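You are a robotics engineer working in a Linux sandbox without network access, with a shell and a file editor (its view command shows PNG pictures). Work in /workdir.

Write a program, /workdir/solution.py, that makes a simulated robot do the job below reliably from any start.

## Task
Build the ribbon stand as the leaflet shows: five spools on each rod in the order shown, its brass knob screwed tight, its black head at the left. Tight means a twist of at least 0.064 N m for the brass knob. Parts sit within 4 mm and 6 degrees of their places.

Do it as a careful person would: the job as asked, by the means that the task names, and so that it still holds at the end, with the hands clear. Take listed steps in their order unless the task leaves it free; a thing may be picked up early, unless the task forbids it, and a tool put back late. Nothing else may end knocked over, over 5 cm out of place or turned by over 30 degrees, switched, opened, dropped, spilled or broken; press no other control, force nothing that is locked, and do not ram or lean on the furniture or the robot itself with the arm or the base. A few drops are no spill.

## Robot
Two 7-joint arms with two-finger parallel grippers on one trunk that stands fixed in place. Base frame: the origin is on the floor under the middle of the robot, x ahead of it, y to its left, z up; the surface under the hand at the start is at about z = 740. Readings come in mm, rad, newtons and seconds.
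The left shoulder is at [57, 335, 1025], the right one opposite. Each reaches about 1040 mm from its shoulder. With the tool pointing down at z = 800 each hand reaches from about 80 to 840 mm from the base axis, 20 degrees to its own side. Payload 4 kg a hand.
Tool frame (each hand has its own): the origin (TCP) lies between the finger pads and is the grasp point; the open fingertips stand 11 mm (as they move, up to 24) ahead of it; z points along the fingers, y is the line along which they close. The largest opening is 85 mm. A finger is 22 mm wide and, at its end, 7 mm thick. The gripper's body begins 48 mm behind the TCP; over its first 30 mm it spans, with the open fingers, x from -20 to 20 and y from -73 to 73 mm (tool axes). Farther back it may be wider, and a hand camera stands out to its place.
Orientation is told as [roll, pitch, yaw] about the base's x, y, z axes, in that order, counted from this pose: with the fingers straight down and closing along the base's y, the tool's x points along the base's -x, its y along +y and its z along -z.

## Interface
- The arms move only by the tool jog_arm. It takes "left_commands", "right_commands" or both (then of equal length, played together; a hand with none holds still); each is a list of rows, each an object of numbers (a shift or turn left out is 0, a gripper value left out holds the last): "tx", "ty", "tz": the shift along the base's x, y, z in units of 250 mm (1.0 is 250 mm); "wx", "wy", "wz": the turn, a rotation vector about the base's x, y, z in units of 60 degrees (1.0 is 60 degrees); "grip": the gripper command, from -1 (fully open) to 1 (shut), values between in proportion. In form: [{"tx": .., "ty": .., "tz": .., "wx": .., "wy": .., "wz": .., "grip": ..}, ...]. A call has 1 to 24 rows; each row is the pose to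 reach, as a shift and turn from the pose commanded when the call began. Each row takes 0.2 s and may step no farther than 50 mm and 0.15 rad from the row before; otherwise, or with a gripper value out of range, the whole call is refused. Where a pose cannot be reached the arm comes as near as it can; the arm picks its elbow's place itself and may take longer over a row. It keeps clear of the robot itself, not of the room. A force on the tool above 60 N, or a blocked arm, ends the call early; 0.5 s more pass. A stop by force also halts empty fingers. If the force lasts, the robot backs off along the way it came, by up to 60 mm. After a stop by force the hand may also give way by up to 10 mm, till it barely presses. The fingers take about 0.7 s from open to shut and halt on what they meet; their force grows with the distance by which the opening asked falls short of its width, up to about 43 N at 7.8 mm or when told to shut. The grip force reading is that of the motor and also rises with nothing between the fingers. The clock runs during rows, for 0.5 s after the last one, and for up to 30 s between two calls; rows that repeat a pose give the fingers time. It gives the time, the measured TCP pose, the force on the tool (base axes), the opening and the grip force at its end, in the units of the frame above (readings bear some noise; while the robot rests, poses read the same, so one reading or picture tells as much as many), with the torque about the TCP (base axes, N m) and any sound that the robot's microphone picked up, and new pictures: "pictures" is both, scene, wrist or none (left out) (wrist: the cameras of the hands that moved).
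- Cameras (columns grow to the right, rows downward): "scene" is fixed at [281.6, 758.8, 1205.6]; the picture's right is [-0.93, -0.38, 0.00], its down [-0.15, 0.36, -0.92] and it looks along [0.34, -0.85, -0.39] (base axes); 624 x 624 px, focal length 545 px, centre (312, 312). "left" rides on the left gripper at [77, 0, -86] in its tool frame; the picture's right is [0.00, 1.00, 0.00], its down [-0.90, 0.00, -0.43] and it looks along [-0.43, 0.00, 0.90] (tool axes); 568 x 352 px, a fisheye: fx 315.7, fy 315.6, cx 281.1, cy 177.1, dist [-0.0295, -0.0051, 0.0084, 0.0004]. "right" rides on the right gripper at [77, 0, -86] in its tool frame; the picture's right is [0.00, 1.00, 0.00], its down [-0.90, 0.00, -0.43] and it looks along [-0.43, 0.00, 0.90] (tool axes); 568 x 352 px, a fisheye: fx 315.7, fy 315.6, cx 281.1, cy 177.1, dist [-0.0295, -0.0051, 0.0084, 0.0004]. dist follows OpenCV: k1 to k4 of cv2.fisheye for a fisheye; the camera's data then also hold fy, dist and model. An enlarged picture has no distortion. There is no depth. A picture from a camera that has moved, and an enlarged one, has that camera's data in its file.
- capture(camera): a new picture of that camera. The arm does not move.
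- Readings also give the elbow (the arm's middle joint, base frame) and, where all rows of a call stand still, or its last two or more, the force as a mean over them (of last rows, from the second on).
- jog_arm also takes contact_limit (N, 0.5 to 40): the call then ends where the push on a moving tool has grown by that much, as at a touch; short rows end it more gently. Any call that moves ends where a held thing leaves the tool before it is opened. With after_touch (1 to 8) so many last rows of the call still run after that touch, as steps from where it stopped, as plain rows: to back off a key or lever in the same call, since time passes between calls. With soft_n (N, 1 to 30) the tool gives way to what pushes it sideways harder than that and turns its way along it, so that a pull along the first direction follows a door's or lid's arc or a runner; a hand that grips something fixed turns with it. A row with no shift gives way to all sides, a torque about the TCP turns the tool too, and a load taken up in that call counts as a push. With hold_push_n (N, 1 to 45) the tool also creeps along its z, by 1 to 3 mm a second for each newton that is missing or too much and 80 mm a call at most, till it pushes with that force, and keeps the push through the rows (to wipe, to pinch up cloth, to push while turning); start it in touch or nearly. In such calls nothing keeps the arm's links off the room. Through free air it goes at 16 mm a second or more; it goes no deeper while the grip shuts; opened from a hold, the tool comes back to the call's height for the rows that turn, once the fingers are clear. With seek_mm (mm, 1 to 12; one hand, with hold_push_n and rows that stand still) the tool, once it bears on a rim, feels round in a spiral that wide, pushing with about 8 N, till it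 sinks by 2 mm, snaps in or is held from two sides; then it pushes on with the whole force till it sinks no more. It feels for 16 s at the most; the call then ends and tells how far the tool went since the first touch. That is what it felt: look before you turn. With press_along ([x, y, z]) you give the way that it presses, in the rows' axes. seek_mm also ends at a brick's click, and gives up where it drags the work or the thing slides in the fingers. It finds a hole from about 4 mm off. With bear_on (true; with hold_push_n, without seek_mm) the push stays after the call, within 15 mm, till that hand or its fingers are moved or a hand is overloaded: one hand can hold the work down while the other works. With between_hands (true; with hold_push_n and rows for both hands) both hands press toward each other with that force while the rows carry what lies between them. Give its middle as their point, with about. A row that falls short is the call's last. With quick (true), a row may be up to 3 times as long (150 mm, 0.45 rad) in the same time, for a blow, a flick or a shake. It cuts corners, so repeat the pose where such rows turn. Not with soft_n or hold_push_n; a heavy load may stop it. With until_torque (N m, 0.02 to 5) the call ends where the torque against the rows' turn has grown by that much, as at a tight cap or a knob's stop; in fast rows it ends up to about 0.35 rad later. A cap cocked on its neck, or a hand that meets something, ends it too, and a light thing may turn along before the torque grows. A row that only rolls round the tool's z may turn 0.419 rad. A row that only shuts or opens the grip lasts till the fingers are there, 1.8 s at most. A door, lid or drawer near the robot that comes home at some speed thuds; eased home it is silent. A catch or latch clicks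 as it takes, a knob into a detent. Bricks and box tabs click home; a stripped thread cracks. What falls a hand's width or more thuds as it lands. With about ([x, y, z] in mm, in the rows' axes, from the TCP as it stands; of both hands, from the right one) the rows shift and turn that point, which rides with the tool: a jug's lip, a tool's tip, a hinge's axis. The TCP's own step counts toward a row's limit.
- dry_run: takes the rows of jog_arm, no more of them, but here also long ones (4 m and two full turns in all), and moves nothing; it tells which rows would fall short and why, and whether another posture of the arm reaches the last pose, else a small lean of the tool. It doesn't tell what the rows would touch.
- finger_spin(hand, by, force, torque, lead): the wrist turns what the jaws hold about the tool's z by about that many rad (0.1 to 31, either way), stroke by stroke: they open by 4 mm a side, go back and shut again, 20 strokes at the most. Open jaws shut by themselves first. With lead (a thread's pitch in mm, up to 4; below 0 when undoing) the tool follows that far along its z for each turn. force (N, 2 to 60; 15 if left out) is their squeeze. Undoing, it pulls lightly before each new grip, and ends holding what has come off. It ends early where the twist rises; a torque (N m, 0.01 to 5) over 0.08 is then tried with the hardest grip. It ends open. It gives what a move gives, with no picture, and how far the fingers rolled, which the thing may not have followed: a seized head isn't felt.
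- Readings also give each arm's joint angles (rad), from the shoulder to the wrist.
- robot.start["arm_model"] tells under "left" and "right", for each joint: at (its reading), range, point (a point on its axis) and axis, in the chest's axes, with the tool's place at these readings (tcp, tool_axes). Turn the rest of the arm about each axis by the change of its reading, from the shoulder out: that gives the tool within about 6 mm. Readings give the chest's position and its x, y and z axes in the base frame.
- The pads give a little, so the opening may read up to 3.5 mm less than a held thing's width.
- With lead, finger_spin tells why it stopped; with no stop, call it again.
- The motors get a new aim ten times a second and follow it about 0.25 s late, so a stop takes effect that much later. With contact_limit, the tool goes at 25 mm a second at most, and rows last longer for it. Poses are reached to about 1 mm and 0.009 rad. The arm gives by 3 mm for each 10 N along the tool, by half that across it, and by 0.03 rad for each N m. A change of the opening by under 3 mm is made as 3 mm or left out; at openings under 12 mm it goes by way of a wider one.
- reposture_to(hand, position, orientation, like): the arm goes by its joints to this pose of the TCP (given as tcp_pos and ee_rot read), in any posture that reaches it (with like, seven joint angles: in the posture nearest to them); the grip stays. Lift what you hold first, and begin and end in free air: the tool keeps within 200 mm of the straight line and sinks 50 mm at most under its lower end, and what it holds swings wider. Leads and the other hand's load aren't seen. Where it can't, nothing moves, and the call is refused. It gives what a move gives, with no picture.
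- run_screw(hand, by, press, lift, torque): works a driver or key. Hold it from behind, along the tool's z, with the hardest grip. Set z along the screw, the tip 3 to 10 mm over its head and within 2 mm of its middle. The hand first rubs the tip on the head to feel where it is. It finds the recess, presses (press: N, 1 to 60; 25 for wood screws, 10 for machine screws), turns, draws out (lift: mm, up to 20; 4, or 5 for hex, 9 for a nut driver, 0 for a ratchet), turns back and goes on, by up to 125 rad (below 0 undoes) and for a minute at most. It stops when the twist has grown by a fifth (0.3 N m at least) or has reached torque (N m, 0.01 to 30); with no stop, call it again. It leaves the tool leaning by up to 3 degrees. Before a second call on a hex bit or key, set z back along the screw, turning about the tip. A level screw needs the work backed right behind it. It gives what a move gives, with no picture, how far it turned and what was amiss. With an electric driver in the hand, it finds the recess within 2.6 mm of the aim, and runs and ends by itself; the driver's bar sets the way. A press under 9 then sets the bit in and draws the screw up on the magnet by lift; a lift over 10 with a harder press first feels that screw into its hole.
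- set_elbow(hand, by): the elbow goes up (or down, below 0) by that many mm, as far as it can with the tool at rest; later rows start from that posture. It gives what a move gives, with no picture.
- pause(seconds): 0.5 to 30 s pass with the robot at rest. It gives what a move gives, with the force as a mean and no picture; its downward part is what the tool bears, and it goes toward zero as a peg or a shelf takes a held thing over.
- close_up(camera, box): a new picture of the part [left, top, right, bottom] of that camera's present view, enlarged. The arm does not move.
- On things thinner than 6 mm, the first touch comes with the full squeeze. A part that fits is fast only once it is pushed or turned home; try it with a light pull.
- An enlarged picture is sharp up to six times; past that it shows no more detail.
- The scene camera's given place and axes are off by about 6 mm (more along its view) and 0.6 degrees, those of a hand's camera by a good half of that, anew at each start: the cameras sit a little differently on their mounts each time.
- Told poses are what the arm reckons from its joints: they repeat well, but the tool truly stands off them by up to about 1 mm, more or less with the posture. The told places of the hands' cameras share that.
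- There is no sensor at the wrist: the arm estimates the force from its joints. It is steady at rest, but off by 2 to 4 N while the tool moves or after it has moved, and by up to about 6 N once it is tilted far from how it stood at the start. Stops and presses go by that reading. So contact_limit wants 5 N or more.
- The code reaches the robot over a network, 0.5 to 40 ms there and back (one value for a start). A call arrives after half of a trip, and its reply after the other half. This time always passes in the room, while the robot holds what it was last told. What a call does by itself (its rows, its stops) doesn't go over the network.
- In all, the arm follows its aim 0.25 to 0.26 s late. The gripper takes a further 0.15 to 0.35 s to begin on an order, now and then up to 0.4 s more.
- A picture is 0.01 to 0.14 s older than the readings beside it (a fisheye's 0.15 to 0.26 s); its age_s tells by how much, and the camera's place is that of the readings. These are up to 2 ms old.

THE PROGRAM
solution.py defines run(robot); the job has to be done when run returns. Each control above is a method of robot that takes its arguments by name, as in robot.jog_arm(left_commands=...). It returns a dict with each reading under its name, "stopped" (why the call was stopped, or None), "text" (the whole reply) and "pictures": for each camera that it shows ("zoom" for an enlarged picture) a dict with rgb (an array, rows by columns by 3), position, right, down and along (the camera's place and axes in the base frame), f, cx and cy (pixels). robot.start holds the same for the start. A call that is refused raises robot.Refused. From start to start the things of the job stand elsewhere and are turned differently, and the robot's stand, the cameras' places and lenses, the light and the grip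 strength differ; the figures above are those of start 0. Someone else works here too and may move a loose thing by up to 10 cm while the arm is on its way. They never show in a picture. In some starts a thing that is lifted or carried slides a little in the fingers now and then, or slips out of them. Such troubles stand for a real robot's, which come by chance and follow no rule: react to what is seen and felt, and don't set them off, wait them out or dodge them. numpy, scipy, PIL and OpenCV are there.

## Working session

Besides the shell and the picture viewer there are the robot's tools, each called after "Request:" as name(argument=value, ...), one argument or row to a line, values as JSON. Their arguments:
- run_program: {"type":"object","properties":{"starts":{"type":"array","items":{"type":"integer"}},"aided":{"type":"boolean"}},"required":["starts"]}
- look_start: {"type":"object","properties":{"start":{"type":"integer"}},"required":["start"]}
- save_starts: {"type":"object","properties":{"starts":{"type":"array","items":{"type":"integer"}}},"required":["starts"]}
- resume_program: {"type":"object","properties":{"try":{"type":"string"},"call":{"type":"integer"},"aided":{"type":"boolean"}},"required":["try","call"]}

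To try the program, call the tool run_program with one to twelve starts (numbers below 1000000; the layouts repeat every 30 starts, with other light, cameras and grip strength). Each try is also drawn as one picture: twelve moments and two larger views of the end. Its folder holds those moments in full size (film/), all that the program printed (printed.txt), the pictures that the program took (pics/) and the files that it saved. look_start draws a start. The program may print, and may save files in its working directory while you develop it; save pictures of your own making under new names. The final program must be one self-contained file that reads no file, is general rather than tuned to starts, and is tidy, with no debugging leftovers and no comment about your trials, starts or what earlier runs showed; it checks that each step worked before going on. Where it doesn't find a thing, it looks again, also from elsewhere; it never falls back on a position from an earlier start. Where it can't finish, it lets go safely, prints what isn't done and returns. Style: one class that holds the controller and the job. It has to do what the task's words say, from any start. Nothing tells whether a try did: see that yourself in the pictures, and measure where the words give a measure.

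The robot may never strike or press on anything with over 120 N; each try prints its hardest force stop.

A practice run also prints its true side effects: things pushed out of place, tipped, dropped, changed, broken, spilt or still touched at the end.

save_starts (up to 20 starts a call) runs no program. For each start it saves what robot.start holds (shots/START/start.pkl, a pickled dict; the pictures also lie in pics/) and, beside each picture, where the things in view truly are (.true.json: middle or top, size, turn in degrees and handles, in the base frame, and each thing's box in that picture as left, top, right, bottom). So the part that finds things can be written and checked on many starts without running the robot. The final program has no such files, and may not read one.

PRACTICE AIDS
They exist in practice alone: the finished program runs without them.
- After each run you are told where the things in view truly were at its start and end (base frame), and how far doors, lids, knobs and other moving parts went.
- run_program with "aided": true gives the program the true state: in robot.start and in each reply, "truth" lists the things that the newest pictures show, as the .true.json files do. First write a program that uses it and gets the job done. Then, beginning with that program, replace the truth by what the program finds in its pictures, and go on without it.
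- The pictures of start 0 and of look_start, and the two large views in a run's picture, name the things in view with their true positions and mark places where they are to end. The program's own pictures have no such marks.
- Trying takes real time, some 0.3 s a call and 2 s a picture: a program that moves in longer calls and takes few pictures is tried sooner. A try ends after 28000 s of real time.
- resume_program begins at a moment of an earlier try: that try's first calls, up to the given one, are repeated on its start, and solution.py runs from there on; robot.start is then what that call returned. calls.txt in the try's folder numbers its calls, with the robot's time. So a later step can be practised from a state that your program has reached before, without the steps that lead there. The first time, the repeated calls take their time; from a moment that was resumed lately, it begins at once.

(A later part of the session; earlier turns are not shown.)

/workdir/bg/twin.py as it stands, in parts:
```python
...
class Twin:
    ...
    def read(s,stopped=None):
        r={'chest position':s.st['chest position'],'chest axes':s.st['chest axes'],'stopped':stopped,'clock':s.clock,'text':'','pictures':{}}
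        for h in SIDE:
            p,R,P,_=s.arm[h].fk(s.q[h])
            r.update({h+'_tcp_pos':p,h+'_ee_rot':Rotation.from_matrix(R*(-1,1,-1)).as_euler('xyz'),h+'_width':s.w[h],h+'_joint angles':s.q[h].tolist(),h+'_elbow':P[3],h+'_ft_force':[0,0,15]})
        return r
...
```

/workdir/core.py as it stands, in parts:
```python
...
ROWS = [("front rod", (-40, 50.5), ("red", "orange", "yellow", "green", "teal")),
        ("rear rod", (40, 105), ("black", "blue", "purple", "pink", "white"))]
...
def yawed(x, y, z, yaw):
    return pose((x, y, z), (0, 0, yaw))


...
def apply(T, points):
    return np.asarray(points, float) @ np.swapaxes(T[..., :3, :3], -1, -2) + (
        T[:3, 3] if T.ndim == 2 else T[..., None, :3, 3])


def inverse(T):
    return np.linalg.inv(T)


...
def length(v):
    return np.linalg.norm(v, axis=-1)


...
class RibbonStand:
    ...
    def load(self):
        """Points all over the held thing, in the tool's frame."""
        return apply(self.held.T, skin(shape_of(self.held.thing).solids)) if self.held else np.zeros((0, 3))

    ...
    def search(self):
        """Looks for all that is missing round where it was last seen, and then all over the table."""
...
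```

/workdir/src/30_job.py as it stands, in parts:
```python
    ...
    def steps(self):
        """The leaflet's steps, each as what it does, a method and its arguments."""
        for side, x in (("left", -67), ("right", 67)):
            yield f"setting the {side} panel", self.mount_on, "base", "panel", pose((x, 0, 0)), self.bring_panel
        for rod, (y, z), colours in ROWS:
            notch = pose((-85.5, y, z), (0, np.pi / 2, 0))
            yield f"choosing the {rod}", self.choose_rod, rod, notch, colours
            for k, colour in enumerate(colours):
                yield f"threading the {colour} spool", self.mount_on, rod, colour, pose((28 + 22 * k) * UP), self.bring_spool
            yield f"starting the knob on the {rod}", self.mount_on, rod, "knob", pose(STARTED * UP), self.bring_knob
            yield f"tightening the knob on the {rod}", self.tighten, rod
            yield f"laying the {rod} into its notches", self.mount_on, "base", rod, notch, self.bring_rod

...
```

Request:
run_program(
  starts=[4],
)

```text
start 4: the program ran to its end; ended at 57 s after 19 calls; force stops 0; side effects: none; picture: runs/030_start4/film.png
truly, at the start (base frame, mm): stand base middle [595.0, 8.0, 749.0], turned 148.0 degrees; side panel middle [712.0, 268.0, 815.0], turned -94.0 degrees; side panel middle [708.0, 208.0, 815.0], turned -94.0 degrees; spool rod middle [513.0, 206.0, 816.0], turned 71.0 degrees; red ribbon spool middle [674.0, -309.0, 751.0], turned -40.0 degrees; orange ribbon spool middle [717.0, -201.0, 751.0], turned -68.0 degrees; yellow ribbon spool middle [403.0, -236.0, 751.0], turned -162.0 degrees; green ribbon spool middle [572.0, -182.0, 751.0], turned 176.0 degrees; teal ribbon spool middle [474.0, -363.0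, 751.0], turned 30.0 degrees; spool rod middle [588.0, 217.0, 816.0], turned -67.0 degrees; black ribbon spool middle [533.0, -260.0, 751.0], turned -99.0 degrees; blue ribbon spool middle [418.0, -131.0, 751.0], turned -59.0 degrees; purple ribbon spool middle [869.0, 243.0, 751.0], turned 163.0 degrees; pink ribbon spool middle [554.0, -365.0, 751.0], turned 3.0 degrees; white ribbon spool middle [673.0, -420.0, 751.0], turned 5.0 degrees; brass knob middle [451.0, 375.0, 754.0], turned -8.0 degrees
truly, at the end (base frame, mm): stand base middle [595.0, 8.0, 749.0], turned 148.0 degrees; side panel middle [712.0, 268.0, 815.0], turned -94.0 degrees; side panel middle [708.0, 208.0, 815.0], turned -94.0 degrees; spool rod middle [513.0, 206.0, 816.0], turned 71.0 degrees; red ribbon spool middle [674.0, -309.0, 751.0], turned -40.0 degrees; orange ribbon spool middle [717.0, -201.0, 751.0], turned -68.0 degrees; yellow ribbon spool middle [403.0, -236.0, 751.0], turned -162.0 degrees; green ribbon spool middle [572.0, -182.0, 751.0], turned 176.0 degrees; teal ribbon spool middle [474.0, -363.0, 751.0], turned 30.0 degrees; spool rod middle [588.0, 217.0, 816.0], turned -67.0 degrees; black ribbon spool middle [533.0, -260.0, 751.0], turned -99.0 degrees; blue ribbon spool middle [418.0, -131.0, 751.0], turned -59.0 degrees; purple ribbon spool middle [869.0, 243.0, 751.0], turned 163.0 degrees; pink ribbon spool middle [554.0, -365.0, 751.0], turned 3.0 degrees; white ribbon spool middle [673.0, -420.0, 751.0], turned 5.0 degrees; brass knob middle [451.0, 375.0, 754.0], turned -8.0 degrees
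[[ 4.9000e-01  1.5000e-01 -8.6000e-01  8.7133e+02]
 [-7.0000e-02  9.9000e-01  1.3000e-01 -7.4560e+01]
 [ 8.7000e-01  0.0000e+00  5.0000e-01  8.7100e+02]
 [ 0.0000e+00  0.0000e+00  0.0000e+00  1.0000e+00]]
```

```bash
cd /workdir/runs/030_start4 && ls *.png && python3 -c "
import cv2,numpy as np
a=[cv2.resize(cv2.imread(f),(568,568)) for f in ('z-1_0.png','z1_0.png')]
b=[cv2.imread(f) for f in ('w-1.png','w1.png')]
cv2.imwrite('/workdir/v/a.png',np.vstack([np.hstack(b),np.hstack(a)]))"
```

```text
film.png
w-1.png
w1.png
z-1_0.png
z-1_1.png
z1_0.png
z1_1.png
```

View /workdir/v/a.png

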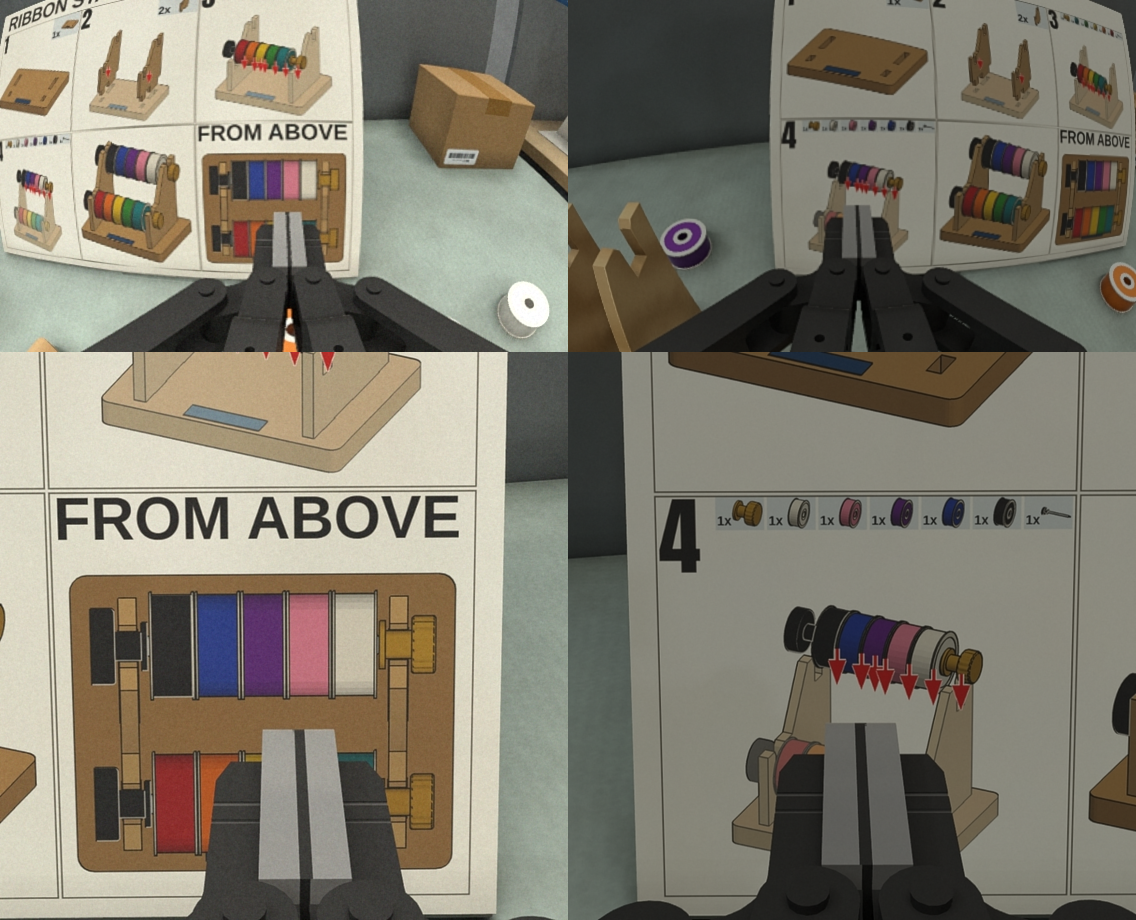

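```bash
cd /workdir/runs/030_start4 && python3 -c "
import cv2,numpy as np
a=cv2.imread('z-1_1.png'); print(a.shape)
cv2.imwrite('/workdir/v/a.png',cv2.resize(cv2.imread('z-1_0.png')[215:375,60:470],None,fx=3.5,fy=3.5,interpolation=cv2.INTER_CUBIC))"
```

```text
(568, 568, 3)
```

View /workdir/v/a.png

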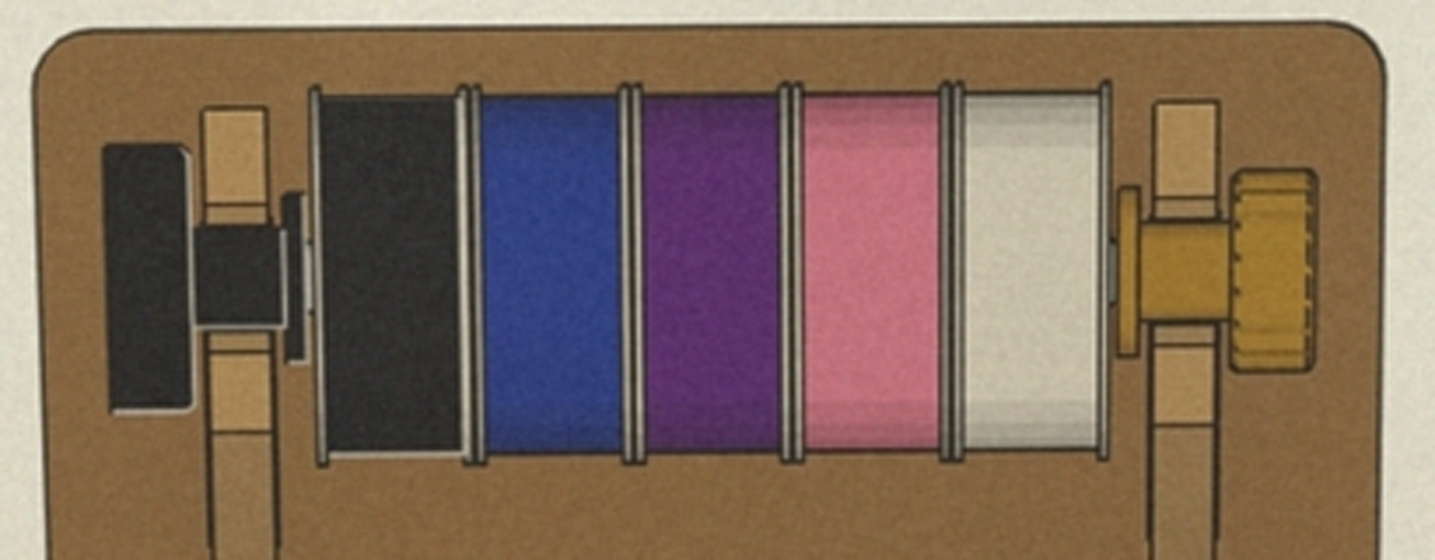

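```bash
cd /workdir
grep -n -A14 "mount_on base front rod" runs/029_start42/log.txt | cut -c1-200 | head -5; awk '/mount_on base front rod/{f=1} /choose_rod rear/{f=0} f' runs/029_start42/log.txt | cut -c1-220; awk '/mount_on base rear rod/{f=1} f' runs/029_start42/log.txt | cut -c1-220
```

```text
354: 213  491.8 > mount_on base front rod . .
355- 213  491.8 > take front rod left cost 1.15 tilt 80
356- 214  493.4     l  p [414 221 960] q [ 0.9  0.3  0.8  1.9 -0.2  1.1  0.3] ez 1426 F [1.7, 0.7, -1.1] Tz 0.1 w 60.1 left hand out of reach, approached as far as the arm can: row 1
357- 215  496.4     l n12 err [ 0.2  0.1 -0.1] [ 2 -5  1] p [379 209 979] q [ 1.5  0.7  1.1  1.7  0.   1.4 -1. ] ez 1339 F [1.9, -1.2, -0.6] Tz 0.2 w 72.0 
358- 216  498.8     l  p [378 209 978] q [ 0.9  0.5  0.2  1.7  0.4  1.5 -1.5] ez 1393 F [1.6, 0.0, -0.7] Tz 0.12 w 72.0 left hand out of reach, approached as far as the arm can: row 1
 213  491.8 > mount_on base front rod . .
 213  491.8 > take front rod left cost 1.15 tilt 80
 214  493.4     l  p [414 221 960] q [ 0.9  0.3  0.8  1.9 -0.2  1.1  0.3] ez 1426 F [1.7, 0.7, -1.1] Tz 0.1 w 60.1 left hand out of reach, approached as far as the arm can: row 1
 215  496.4     l n12 err [ 0.2  0.1 -0.1] [ 2 -5  1] p [379 209 979] q [ 1.5  0.7  1.1  1.7  0.   1.4 -1. ] ez 1339 F [1.9, -1.2, -0.6] Tz 0.2 w 72.0 
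 216  498.8     l  p [378 209 978] q [ 0.9  0.5  0.2  1.7  0.4  1.5 -1.5] ez 1393 F [1.6, 0.0, -0.7] Tz 0.12 w 72.0 left hand out of reach, approached as far as the arm can: row 1
 217  501.7     l n12 err [ 0.   0.6 -0.1] [1 3 5] p [414 157 896] q [ 1.3  1.1  0.5  1.5  0.5  1.6 -2.5] ez 1212 F [-0.6, -0.3, -0.3] Tz -0.06 w 72.0 
 218  503.2     l n5 err [-0.2 -0.   0.2] [-4 -3  1] p [404 166 840] q [ 1.3  1.3  0.4  1.4  0.5  1.6 -2.5] ez 1151 F [-0.3, -0.7, -1.1] Tz -0.08 w 72.3 
 218  503.2   confirm v51 front rod +6 share0 0.80 max 0.80 [-0.8 -0.7  0. ] TRUTH [0.5 0.2 0. ] yaw 80.0 -25.0 tilt 0.0 0
 219  505.9     l n6 err [ 0.4 -0.3  0.3] [4 2 0] p [413 218 830] q [ 1.2  1.3  0.5  1.6  0.5  1.4 -2.6] ez 1153 F [-2.5, -1.2, -0.3] Tz -0.34 w 72.0 
 220  507.7     l n1 err [-0.1 -0.2 -0.1] [0 0 1] p [413 218 830] q [ 1.2  1.3  0.5  1.6  0.5  1.4 -2.6] ez 1153 F [-2.3, -1.3, -0.3] Tz -0.32 w 53.6 
 221  509.0     l n4 err [-0.2  0.5 -0.3] [-4  1 -1] p [413 218 875] q [ 1.2  1.2  0.5  1.6  0.5  1.5 -2.5] ez 1191 F [-1.8, -0.4, -3.3] Tz -0.28 w 53.6 
 222  512.1     l n12 err [ 0.4 -0.4  1. ] [-5  0  1] p [418 204 867] q [ 0.9  0.9  0.1  1.6  0.6  1.5 -1.4] ez 1271 F [-0.4, 0.2, -2.8] Tz -0.18 w 53.6 
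 223  515.0     l n12 err [ 0.   0.7 -0.8] [ 0 -1  3] p [457 145 865] q [ 0.6  0.9 -0.3  1.4  0.7  1.5 -0.2] ez 1301 F [1.0, 0.3, -1.7] Tz 0.3 w 53.6 
 224  518.0     l n12 err [-0.5 -0.8  0.3] [-5 -2 -2] p [521  70 868] q [ 0.3  0.9 -0.7  1.3  0.8  1.4  1.1] ez 1285 F [0.3, 1.4, -1.6] Tz -0.01 w 53.6 
 225  519.5     l  p [521  70 867] q [ 0.5  0.8 -0.3  1.3  0.5  1.3  1.2] ez 1310 F [0.5, 0.3, -1.5] Tz -0.05 w 53.6 left hand out of reach, approached as far as the arm can: row 1
 226  521.6     l n8 err [-0.1 -0.5 -0.3] [1 0 1] p [552  41 868] q [ 0.4  0.9 -0.5  1.2  0.6  1.3  1.8] ez 1296 F [-0.9, -0.3, -1.8] Tz 0.01 w 53.6 
 226  521.6   refit v52 front rod 6.5 share0 0.38 max 0.86 [-6.3  0.   1.5] [ 0 -3 -6] TRUTH [ 0.3 -1.4  1.9] yaw 112.2 114.0 tilt 90.2 90
 227  523.5     l n4 err [-0.2  0.1  0.4] [ 1 -4 -2] p [546  39 869] q [ 0.4  0.9 -0.5  1.2  0.6  1.3  1.8] ez 1300 F [-0.3, -0.1, -1.6] Tz -0.1 w 53.6 
 227  523.5   refit v53 front rod 0.2 share0 0.85 max 0.87 [-0.  -0.2  0. ] [ 0  2 -2] TRUTH [ 1.3 -0.7  0.9] yaw 112.3 113.0 tilt 90.1 90
 227  523.5   confirm v53 base +2 share0 0.74 max 0.74 [-0.6 -5.1  0. ] TRUTH [ 1.9 -1.2  0. ] yaw -154.6 -155.0 tilt 0.0 0
 227  523.5 > lower . 45
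 228  525.0     l n1 err [ 0.5 -0.4 -0.5] [-5  7 -4] p [544  32 868] q [ 0.4  0.9 -0.5  1.2  0.6  1.3  1.7] ez 1295 F [1.2, -0.8, -2.7] Tz 0.07 w 53.6 
 229  525.9     l n2 err [-0.4  0.9  0.6] [ 4 -4 -2] p [544  33 858] q [ 0.5  0.9 -0.5  1.2  0.6  1.3  1.7] ez 1293 F [1.0, 0.3, -2.6] Tz 0.19 w 53.6 
 230  528.4     l n10 err [ 0.  -0.2  0.8] [-3  1  4] p [544  32 813] q [ 0.5  0.9 -0.4  1.3  0.6  1.2  1.7] ez 1273 F [0.7, -0.1, 1.0] Tz 0.01 w 53.6 
 230  528.4 < lower 0.6
 231  529.5     l n1 err [ 0.2  0.1 -1.1] [0 0 0] p [544  32 812] q [ 0.5  0.9 -0.4  1.3  0.6  1.2  1.7] ez 1273 F [0.8, -0.2, 0.6] Tz 0.02 w 72.8 
 232  531.0     l n5 err [-0.1 -0.5  0.1] [ 0  1 -2] p [540  20 866] q [ 0.5  0.9 -0.5  1.2  0.6  1.3  1.7] ez 1292 F [0.3, -0.2, 1.0] Tz -0.05 w 72.8 
 232  531.0   confirm v54 front rod +6 share0 0.73 max 0.73 [0.3 0.7 0. ] TRUTH [ 0.8 -0.6  0.5] yaw 115.6 116.0 tilt 90.0 90
 415  983.1 > mount_on base rear rod . .
 415  983.1 > take rear rod left cost 0.84 tilt 70
 416  985.3     l  p [401 277 960] q [ 0.7  0.2  0.6  2.  -0.1  1.   0.2] ez 1437 F [0.7, 1.1, 0.7] Tz 0.22 w 60.1 left hand out of reach, approached as far as the arm can: row 1
 417  988.2     l n12 err [-0.1 -0.3  0.5] [-2  0 -4] p [402 314 956] q [-0.1  0.5  0.3  1.7 -0.4  1.5  1.7] ez 1386 F [0.4, 3.4, -0.8] Tz 0.01 w 72.0 
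 418  991.4     l n12 err [ 0.1  0.4 -0.5] [3 4 6] p [437 330 875] q [-0.5  1.1 -0.2  1.4 -0.5  1.7  2.7] ez 1229 F [-2.7, 2.6, -0.1] Tz 0.42 w 72.0 
 419  992.6     l n4 err [-0.3  0.1 -0. ] [0 1 1] p [428 327 849] q [-0.5  1.1 -0.2  1.4 -0.5  1.7  2.7] ez 1202 F [-3.4, 1.8, 1.0] Tz 0.53 w 72.0 
 419  992.6   confirm v91 rear rod +6 share0 0.83 max 0.83 [-0.3  0.8  0. ] TRUTH [0.2 1.4 0. ] yaw -120.0 -177.0 tilt 0.0 0
 420  995.4     l n6 err [-0.   0.1  0.1] [0 0 2] p [402 283 830] q [-0.5  1.1 -0.2  1.5 -0.5  1.6  2.7] ez 1206 F [-2.3, 2.9, 1.0] Tz 0.4 w 72.0 
 421  997.2     l n1 err [-0.1  0.1  0.1] [ 2 -1 -5] p [402 283 830] q [-0.5  1.1 -0.2  1.5 -0.5  1.6  2.7] ez 1207 F [-2.5, 4.4, 0.5] Tz 0.58 w 53.6 
 422  998.5     l n4 err [-0.6  0.1 -0.5] [0 1 0] p [402 283 875] q [-0.5  1.  -0.2  1.5 -0.5  1.6  2.7] ez 1241 F [-1.3, 2.8, -2.4] Tz 0.28 w 53.6 
 423 1001.4     l n12 err [ 0.8 -0.   0.8] [-5 -3 -3] p [342 251 919] q [-0.2  0.6 -0.2  1.7 -0.2  1.4  2.4] ez 1370 F [-0.4, 1.3, 1.3] Tz 0.13 w 53.6 
 424 1004.3     l n12 err [ 0.2 -1.  -0.9] [1 2 3] p [528  82 924] q [ 0.5  0.6 -0.1  1.5  0.3  1.   1.8] ez 1379 F [0.5, 0.6, -1.9] Tz 0.06 w 53.6 
 425 1006.6     l n9 err [-0.3  0.7  0.4] [ 2 -6  4] p [583 -35 922] q [ 0.7  0.7 -0.1  1.4  0.4  0.8  1.7] ez 1351 F [-0.7, 0.8, -3.0] Tz -0.06 w 53.6 
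 425 1006.6   refit v92 rear rod 5.8 share0 0.48 max 0.78 [-4.9 -0.1  3. ] [ 0 -2 11] TRUTH [ 0.6 -0.4  2.4] yaw -62.0 115.0 tilt 90.5 90
 426 1008.4     l n4 err [ 0.   0.1 -0. ] [-1  2 -7] p [578 -38 923] q [ 0.7  0.7 -0.1  1.4  0.4  0.8  1.7] ez 1352 F [-1.0, 0.0, -2.1] Tz -0.06 w 53.6 
 426 1008.4   refit v93 rear rod 0.3 share0 0.75 max 0.80 [0.  0.1 0.3] [ 0 -4 -1] TRUTH [ 0.7 -0.2  1.7] yaw -64.3 116.0 tilt 90.1 89
 426 1008.4   confirm v93 base +3 share0 0.76 max 0.76 [-0.4  0.4  0. ] TRUTH [ 1.5 -0.8  0. ] yaw -154.6 -155.0 tilt 0.0 0
 426 1008.4 > lower . 45
 427 1009.6     l n1 err [ 0.   0.2 -0.3] [-2  6  2] p [578 -37 923] q [ 0.7  0.7 -0.1  1.4  0.4  0.8  1.7] ez 1352 F [0.5, -0.2, -2.0] Tz -0.16 w 53.6 
 428 1010.5     l n2 err [-0.3 -0.3  0.2] [ 2 -1  2] p [578 -38 913] q [ 0.7  0.7 -0.1  1.4  0.4  0.8  1.7] ez 1349 F [-0.7, -0.8, -0.5] Tz 0.0 w 53.6 
 429 1013.0     l n10 err [ 0.3 -0.4  0.7] [ 0 -2  2] p [578 -38 868] q [ 0.7  0.7 -0.   1.4  0.4  0.7  1.6] ez 1334 F [1.8, -1.2, -1.8] Tz 0.1 w 53.6 
 429 1013.0 < lower 0.9
 430 1014.1     l n1 err [ 0.2  0.3 -0.8] [0 0 0] p [578 -38 867] q [ 0.7  0.7 -0.   1.4  0.4  0.7  1.6] ez 1333 F [1.7, -0.5, 0.0] Tz 0.05 w 71.5 
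 431 1015.6     l n5 err [-0.   0.5  0.2] [0 0 0] p [558 -37 918] q [ 0.7  0.7 -0.1  1.4  0.4  0.8  1.6] ez 1359 F [0.6, 0.0, -1.7] Tz 0.0 w 71.5 
 431 1015.6   confirm v94 rear rod +6 share0 0.81 max 0.81 [0.3 0.9 0. ] TRUTH [ 0.6 -1.   1. ] yaw -64.6 116.0 tilt 90.0 90
 431 1015.6 > release
 432 1019.4     l n12 err [ 0.2 -0.9  0.3] [-4 -3 -3] p [ 484  215 1020] q [0.4 0.2 0.1 1.7 0.1 1.1 1.4] ez 1434 F [0.2, 0.3, -0.8] Tz -0.17 w 71.5 
 433 1022.2     l n12 err [-0.6  0.3 -0.6] [-1  0 -1] p [ 469  490 1019] q [-0.   0.3  0.5  1.7 -0.2  1.1  1. ] ez 1432 F [0.0, 1.1, -0.3] Tz 0.07 w 71.5 
 434 1023.8     l n5 err [ 0.4  0.1 -0.4] [-2  0  0] p [ 450  570 1020] q [-0.2  0.3  0.6  1.6 -0.3  1.1  0.9] ez 1425 F [0.0, -0.4, 0.8] Tz -0.06 w 71.5 
 434 1023.8 END real 1639
```

```bash
cd /workdir && cat > ev.py <<'EOF'
"""ev.py RUN...: end state of each try from the truth in its last views (aided runs), in the base's frame."""
import sys,glob,pickle,re,numpy as np
from core import *
np.set_printoptions(precision=1,suppress=True,linewidth=200)
E=[];M=[]
for r in sys.argv[1:]:
  for d in sorted(glob.glob('runs/%s_*'%r)):
    log=open(d+'/log.txt').read().split('\n'); out=d[5:]
    for (rod,(y,z),cols) in ROWS:
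        L=[k for k,l in enumerate(log) if re.search(r'confirm v\d+ %s \+6.*tilt (8|9)\d'%rod,l)]
        if not L: continue
        n=int(re.search(r'v(\d+)',log[L[-1]]).group(1)); tr=pickle.load(open(d+'/v%03d.pkl'%n,'rb'))['truth']
        b=[t for t in tr if 'base' in t['name']][0]; B=yawed(*b['centre'][:2],758,np.radians(b['yaw'])); I=inverse(B)
        def dev(key,p):
            c=[apply(I,t['centre'])-p for t in tr if key in t['name']]
            return min(c,key=length) if c else np.full(3,np.nan)
        e=dev('rod',(-9.5,y,z-0.5)); sp=np.array([dev(c+' rib',(22.5*(k-2),y,z-0.5)) for k,c in enumerate(cols)])
        g=lambda l:np.array(re.search(r'TRUTH \[(.*?)\]',l).group(1).split(),float)
        rf=[l for l in log[:L[-1]] if 'refit' in l and rod in l][-1]; cf=[l for l in log[:L[-1]] if 'confirm' in l and ' base ' in l][-1]
        try: a,c,f=(g(l)@B[:3,0] for l in (rf,cf,log[L[-1]]))
        except Exception: a=c=f=np.nan
        E.append((e[0],a,c,f)); M.append(np.nanmax(length(sp)))
        out+=' | e %4.1f sp %s max %.1f est rod %4.1f base %4.1f after %4.1f'%(e[0],sp[:,0],M[-1],a,c,f)
    print(out)
E=np.array(E); print(np.nanmean(E,0),np.nanstd(E,0),np.nanstd(E[:,1]-E[:,2]),np.nanstd(E[:,0]+E[:,1]-E[:,2]),np.sort(M)[-8:])
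EOF
python3 ev.py 026 027 029 | cut -c1-230; cat bg/*.txt | cut -c1-420
```

```text
026_start13
026_start16 | e -0.6 sp [-2.3 -2.4  1.5  1.4  0.8] max 2.6 est rod  0.1 base -0.9 after -0.2
026_start2 | e -0.2 sp [-1.3 -1.5  2.4  1.9  1.7] max 2.6 est rod  1.5 base  0.6 after  1.5 | e -0.5 sp [-1.3 -1.9  1.1  1.   0.4] max 2.8 est rod  1.8 base  1.3 after  1.9
026_start9
027_start1 | e -0.4 sp [-2.1 -2.2  1.7  1.2  0.6] max 2.4 est rod  0.1 base -0.5 after -0.2 | e -1.7 sp [-2.5 -3.1  1.3 -0.1  0.2] max 3.5 est rod -0.3 base -0.5 after  1.9
027_start12 | e -1.0 sp [-2.7 -3.2  0.7  0.6  0. ] max 3.4 est rod  0.4 base -0.7 after  0.4 | e -1.5 sp [-2.8 -2.5  1.   1.4  0.4] max 3.3 est rod  1.0 base  0.0 after  1.8
027_start13 | e -2.2 sp [-3.3 -3.5  0.7 -0.4 -0.4] max 3.7 est rod  1.0 base -0.1 after  1.0
027_start16 | e -0.6 sp [-2.3 -2.4  1.9  0.9  0.8] max 2.6 est rod -0.2 base -0.7 after -0.2 | e -0.5 sp [-1.7  2.2  1.2  1.1  0.9] max 2.7 est rod -1.0 base -1.7 after -0.5
027_start18 | e -0.3 sp [-1.2 -2.1  2.3  1.3  1.3] max 2.5 est rod  0.4 base  0.1 after  0.6
027_start3 | e -1.7 sp [1.3 1.1 0.8 0.7 0.5] max 1.8 est rod -0.1 base -1.2 after -0.2 | e -1.3 sp [-2.3 -2.5  0.3  0.  -0.1] max 2.9 est rod -0.1 base -0.5 after  0.6
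027_start7 | e  0.6 sp [-1.  -1.5  2.1  2.6  2.1] max 3.0 est rod  0.6 base  0.4 after  0.8 | e  0.4 sp [-1.1 -1.6  2.   2.5  2. ] max 3.0 est rod  0.7 base  0.3 after  0.5
027_start9 | e -0.5 sp [-2.1 -2.5  2.1  1.8  0.4] max 3.1 est rod -0.2 base -0.3 after -0.0 | e -0.8 sp [-1.5 -1.8  1.8  1.5  1.1] max 2.7 est rod -0.1 base -0.4 after  1.3
029_start31 | e -0.4 sp [-2.1 -2.2  1.7  1.7  1.2] max 2.4 est rod  0.4 base -0.1 after -0.3 | e  0.6 sp [-1.2 -1.7  2.7  2.7  2.1] max 3.1 est rod -0.2 base -0.3 after -0.1
029_start34 | e -0.6 sp [-1.4 -2.8  1.1  1.   1. ] max 3.5 est rod  0.5 base -1.4 after  0.1 | e -1.5 sp [-1.8 -3.3  1.5  0.6  0.1] max 3.6 est rod  0.1 base -0.3 after  1.5
029_start38 | e -1.0 sp [-2.6 -2.5 -3.2  0.   1.3] max 3.5 est rod  0.7 base -0.5 after  0.4 | e -0.4 sp [-2.  -2.   2.5  1.5  0.9] max 2.9 est rod -0.1 base -0.6 after -0.3
029_start41 | e  0.2 sp [-1.3 -1.8  2.8  2.4  1.9] max 3.0 est rod  0.9 base  0.2 after  0.3 | e -1.3 sp [-3.  -3.4  0.2  0.7  0.3] max 4.0 est rod  0.7 base -0.4 after  0.4
029_start42 | e -1.1 sp [2.2 1.7 1.5 1.4 0.8] max 2.5 est rod -0.9 base -1.2 after -0.5 | e -1.9 sp [-3.  -2.3  0.7  0.6 -0.5] max 3.5 est rod -0.5 base -1.0 after -0.1
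029_start45 | e  0.8 sp [-0.7 -1.2 -1.7  1.8  2.3] max 3.2 est rod -0.3 base -1.1 after -1.3 | e  0.2 sp [-1.3 -1.8  2.7  2.2  1.7] max 3.4 est rod -0.4 base -0.8 after -0.2
029_start47 | e  0.8 sp [-1.1 -0.8  2.7  2.   2.3] max 3.2 est rod  0.2 base  0.6 after  0.1 | e  1.2 sp [-0.7 -1.4  2.1  2.4  2.7] max 3.7 est rod  0.5 base  0.5 after -0.0
029_start48 | e -0.3 sp [-1.2 -2.5  2.3  2.2  1.3] max 3.0 est rod  0.5 base -0.2 after -0.2 | e -0.4 sp [-2.6 -2.6  1.8  0.8  1.2] max 3.1 est rod  0.2 base -0.1 after -0.7
[-0.5  0.2 -0.3  0.3] [0.8 0.6 0.6 0.8] 0.4446020639473802 0.7586834921843134 [3.5 3.5 3.5 3.5 3.6 3.7 3.7 4. ]
 0/2  bas:l0.5 l DROP(pan2 675,75) l DROP(pan1 549,258)  pan:l1.3  pan:l0.7 l pan:l1.4 rrrrllllrrrlll | short 0 elb 17 rep 0 flips 0 q6 43@94 link 79@53 arms 89@242 body 2@86 easel 100@1 clock 817 t15
 1/2  pan:r2.6  DROP(pan2 689,16)  pan:r1.1  pan:r0.6  bas:l0.3 l DROP(pan2 603,107) l pan:l1.6  pan:l0.1 rrrrrllrllrrlr | short 1 elb 17 rep 0 flips 0 q6 40@135 link 24@100 arms 85@301 body 2@21 easel 55@321 clock 889 t18
 2/2  bas:l0.4 l DROP(pan0 544,345) l DROP(pan2 606,85)  pan:r1.1  pan:l1.4  pan:r1.8 rrrrrlrrrlrrlr | short 0 elb 27 rep 0 flips 0 q6 30@262 link 24@66 arms 98@74 body 14@164 easel 56@319 clock 838 t15
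 3/2 l DROP(pan0 513,-18) l DROP(pan1 597,90)  pan:l1.9  pan:l0.1  bas:l0.2  pan:r1.8  pan:r1.0 rrrrrllrrlrrlr | short 0 elb 15 rep 0 flips 0 q6 26@137 link 24@79 arms 105@405 body 7@67 easel 94@102 clock 824 t26
 4/2 l DROP(pan3 636,262) l DROP(pan1 439,25)  pan:l1.2  pan:l0.3  pan:l1.5  pan:l0.6 llrrrllllrrrll | short 0 elb 25 rep 0 flips 0 q6 33@249 link 51@236 arms 243@92 body 7@83 easel 20@249 clock 813 t15
Stopped, as the left arm doesn't get there. Not done: setting the left panel, setting the right panel, choosing the front rod, threading the red spool, threading the orange spool, threading the yellow spool, threading the green spool, threading the teal spool, starting the knob on the front rod, tightening the knob on the front rod, laying the front rod into its notches, choosing the rear rod, threading the black spo
 5/2 l DROP(pan0 819,81) l DROP(pan2 733,320)  pan:l1.7  [49 the left arm doesn't get there]  pan:l1.7  [78 the left arm doesn't get there]  pan:l1.7  [107 the left arm doesn't get there]  pan:l1.7  [136 the left arm doesn't get there]  pan:l1.7  [165 the left arm doesn't get there]  pan:l1.7  [194 the l | short 24 elb 11 rep 32 flips 0 q6 51@8 link 44@262 arms 230@1 body 14@244 easel 100@1 clock 576 t30
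 6/2 l DROP(pan2 588,74)  pan:r2.0  pan:l1.5 l DROP(pan3 541,45)  pan:l0.3 rlrrrlllrrrrll | short 0 elb 20 rep 0 flips 0 q6 -17@8 link 24@33 arms 105@36 body 9@120 easel 28@273 clock 805 t13
 7/2 l DROP(pan4 420,125) l DROP(pan1 595,256)  pan:l0.8  pan:l0.1  NOWAY(panel [420. 126. 804.])  | short 0 elb 4 rep 0 flips 0 q6 80@46 link 79@40 arms 262@1 body 17@53 easel 100@1 clock 108 t3
 8/2 r DROP(pan1 751,-144) r DROP(pan0 630,-22)  bas:r0.3  pan:l1.5  pan:l0.7  NOWAY(panel [ 751. -144.  744.])  | short 0 elb 5 rep 0 flips 0 q6 51@65 link 24@54 arms 256@26 body 7@66 easel 100@1 clock 132 t22
 9/2 l DROP(pan1 495,296) l DROP(pan3 665,51)  pan:l0.5  pan:l0.8  pan:l0.0 lrrlrlllllrrlll | short 0 elb 17 rep 0 flips 0 q6 32@257 link 64@258 arms 141@206 body 8@118 easel 75@32 clock 798 t19
10/2  bas:l0.1 llrrrrllr DROP(fro0 518,130)  fro:r0.8 rrrrrlr DROP(rea0 377,54)  rea:r0.4  | short 0 elb 26 rep 0 flips 0 q6 41@17 link 103@202 arms 114@211 body 15@387 easel 100@1 clock 822 t15
11/2 llllrrrll DROP(fro0 799,-105)  bas:l0.1  fro:l1.9 rrrrrll DROP(rea0 607,141)  rea:l0.2  | short 0 elb 15 rep 0 flips 0 q6 31@69 link 72@46 arms 163@239 body 11@213 easel 21@62 clock 780 t18
```

```bash
cd /workdir && sed -i 's/notch = pose((-85.5, y, z)/notch = pose((-85.2, y, z)/' src/30_job.py && cat lg.py && python3 lg.py 029_start38 105 135 | cut -c1-200
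```

```text
import sys,re
r,a,b=sys.argv[1],int(sys.argv[2]),int(sys.argv[3]); mode=sys.argv[4] if len(sys.argv)>4 else ''
for l in open(f'/workdir/runs/{r}/log.txt'):
    m=re.match(r' *(\d+) +[\d.]+ (.*)',l)
    if not m or not a<=int(m.group(1))<=b: continue
    t=m.group(2); mv=t.startswith('    ')
    if mv and 's' in mode and t.strip().count(' ')<60 and not re.search('[a-z]{5}',t): continue
    if mv and 'q' not in mode: t=re.sub(r'q \[[^]]*\] ez \d+ ','',t)
    print(m.group(1),re.sub(r' +',' ',t).replace('[ ','[')[:230])
105  r n12 err [-0.5 -0.2 -0.2] [3 -1 -4] p [571 -144 933] F [0.4, -1.6, 0.5] Tz 0.14 w 52.0 
106  r n12 err [1. 0.4 0.4] [-4 2 -1] p [580 33 935] F [1.5, -0.6, 0.3] Tz 0.28 w 52.0 
107  r p [579 33 935] F [0.5, -0.9, -0.6] Tz 0.2 w 52.0 right hand out of reach, approached as far as the arm can: row 1
108  r n6 err [0.4 -0.1 -0.8] [4 5 4] p [582 58 928] F [0.5, -1.0, 0.9] Tz 0.16 w 52.0 
108  refit v27 teal 5.5 share0 0.27 max 0.96 [-2.6 -0.1 -4.8] [0 0 0] TRUTH [-0.4 -1.8 1.1] yaw 100.2 145.0 tilt 0.4 10
109  r n5 err [-0.5 0.4 0.7] [-1 -2 5] p [580 63 928] F [-0.5, -0.4, -1.6] Tz 0.08 w 52.0 
109  refit v28 teal 0.2 share0 0.91 max 0.91 [0.2 0.1 0. ] [0 2 0] TRUTH [0. -2.1 1.7] yaw 100.3 145.0 tilt 0.1 10
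109  confirm v28 front rod +4 share0 0.67 max 0.67 [0. -0.6 0. ] TRUTH [-1.5 -1.3 0. ] yaw 0.0 89.0 tilt 0.0 0
109 > lower . 40.0
110  r n3 err [-0. -0.2 -0.6] [-1 -2 -3] p [568 136 927] F [-0.3, -1.8, -1.1] Tz 0.02 w 52.0 
111  r n1 err [0.7 -0.7 0.5] [1 2 -2] p [568 135 921] F [1.0, -0.6, -1.0] Tz 0.25 w 52.0 
112  r n9 err [0.6 0.7 27.2] [1 2 -2] p [568 137 908] F [0.4, -0.8, 0.5] Tz 0.2 w 52.0 stopped in row 6 (right hand): the force on the tool changed by as much as was asked; the commanded pose now lies
112 < lower 27.1
113  r n3 err [-1.2 0.1 0.2] [0 -1 -1] p [567 137 908] F [0.7, -1.5, 0.1] Tz 0.23 w 52.0 
113  refit v29 teal 0.3 share0 0.90 max 0.90 [-0. 0.1 -0.3] [0 2 0] TRUTH [0.1 -1.7 1.6] yaw 99.8 145.0 tilt 0.1 9
114  r n2 err [-0.3 -0.1 -0.3] [-2 0 0] p [567 137 930] F [0.1, -0.3, -0.5] Tz 0.09 w 52.0 
114 SETBACK the teal spool doesn't go down the rod
114 > mount_on front rod teal . .
115  r n7 err [0. -0.2 -0.1] [-2 2 5] p [580 62 926] F [0.1, -0.7, -1.1] Tz 0.1 w 52.0 
115  refit v30 teal 0.3 share0 0.90 max 0.90 [-0.1 -0.3 -0.1] [0 2 0] TRUTH [0.4 -2.5 1.9] yaw 100.3 146.0 tilt 0.1 9
115  confirm v30 front rod +4 share0 0.68 max 0.68 [0.1 -0.2 0. ] TRUTH [-1.3 -1.5 0. ] yaw 0.0 89.0 tilt 0.0 0
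115 > lower . 40.0
116  r n4 err [0.6 0.2 -0.4] [1 -5 -2] p [568 136 926] F [0.6, -1.3, -0.6] Tz 0.17 w 52.0 
117  r n1 err [-0.3 0.1 0.3] [5 2 -1] p [567 136 921] F [0.9, -0.3, -0.1] Tz 0.22 w 52.0 
118  r n9 err [0.9 0.7 27.6] [-1 -4 4] p [569 137 908] F [-0.2, -0.2, -0.9] Tz 0.17 w 52.0 stopped in row 6 (right hand): the force on the tool changed by as much as was asked; the commanded pose now 
118 < lower 27.6
119  r n3 err [-0.6 -0.8 -0.2] [-8 5 1] p [568 136 908] F [0.5, -0.9, -1.3] Tz 0.12 w 52.0 
119  refit v31 teal 0.3 share0 0.88 max 0.90 [0.2 0.2 -0.1] [0 2 0] TRUTH [0.1 -1.6 1.6] yaw 100.3 145.0 tilt 0.4 9
120  r n2 err [-0.2 0.2 0. ] [0 -1 0] p [568 136 930] F [2.0, -0.7, -1.7] Tz 0.21 w 52.0 
120 SETBACK the teal spool doesn't go down the rod
120 > mount_on front rod teal . .
120 > set_down .
121  r n12 err [-0.3 0.5 0.5] [3 -6 -2] p [575 -54 952] F [-0.5, 0.6, 1.7] Tz 0.12 w 52.0 
122  r n12 err [0.6 -0.4 -0.8] [-2 2 -2] p [550 -297 950] F [-0.2, 0.5, 0.9] Tz 0.14 w 52.0 
123  r p [550 -297 950] F [-0.2, -0.1, 0.9] Tz 0.18 w 52.0 right hand out of reach, approached as far as the arm can: row 1
124  r n12 err [-0.7 -0.2 -0.4] [1 -1 2] p [471 -494 927] F [-0.5, 0.1, 1.9] Tz 0.11 w 52.0 
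125  r p [471 -494 927] F [-0.8, 0.2, 1.8] Tz 0.25 w 52.0 right hand out of reach, approached as far as the arm can: row 1
126  r n8 err [0.4 0.1 -0.2] [2 1 0] p [472 -494 802] F [-0.7, 0.0, 2.1] Tz 0.14 w 52.0 
126  refit v32 teal 0.9 share0 0.85 max 0.95 [0.2 -0.3 0.8] [0 0 0] TRUTH [1.6 1.4 1.3] yaw -120.0 -75.0 tilt 0.1 9
126 > lower . 20 6
127  r n1 err [-0.4 0.1 -0.1] [2 1 0] p [472 -493 802] F [-0.2, 0.5, 1.3] Tz 0.15 w 52.0 
128  r n3 err [0.4 -0.1 0.2] [-3 -6 1] p [472 -493 782] F [0.7, 0.8, 2.2] Tz -0.04 w 52.0 
129  r n5 err [-0.2 0.1 6.5] [1 2 -9] p [472 -493 768] F [-0.2, 1.2, 3.2] Tz 0.19 w 52.0 stopped in row 5 (right hand): the force on the tool changed by as much as was asked; the commanded pose now li
129 < lower 6.5
130  r n1 err [0. 0. 0.] [1 -1 0] p [472 -493 768] F [-0.1, 1.0, 2.3] Tz 0.19 w 72.0 
131  r n5 err [0.1 0.4 -0.5] [0 0 0] p [490 -461 809] F [-0.8, -0.2, 0.3] Tz 0.16 w 72.0 
131  confirm v33 teal +0 share0 0.95 max 0.95 [-1.6 -1.9 0. ] TRUTH [0.6 0.2 0. ] yaw -120.0 -76.0 tilt 0.0 0
131 > take teal right cost 1.61 tilt 42
132  r n5 err [0.1 -0.5 0.5] [-3 3 5] p [491 -460 806] F [-1.1, 0.5, 2.9] Tz 0.26 w 72.0 
132  confirm v34 teal +0 share0 0.91 max 0.91 [-0.1 -0.1 0. ] TRUTH [0.5 0.1 0. ] yaw -120.0 -76.0 tilt 0.0 0
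133  r n6 err [0.2 0.2 -0.3] [-2 3 -3] p [473 -491 765] F [-0.7, 0.9, 1.9] Tz 0.2 w 72.0 
134  r n1 err [-0.3 0.3 0.5] [5 -1 0] p [472 -491 765] F [-0.6, 0.5, 3.1] Tz 0.1 w 52.0 
135  r n4 err [-0.2 0.4 -0.1] [0 0 0] p [472 -491 810] F [-0.1, 1.1, 0.5] Tz 0.12 w 52.0 
```

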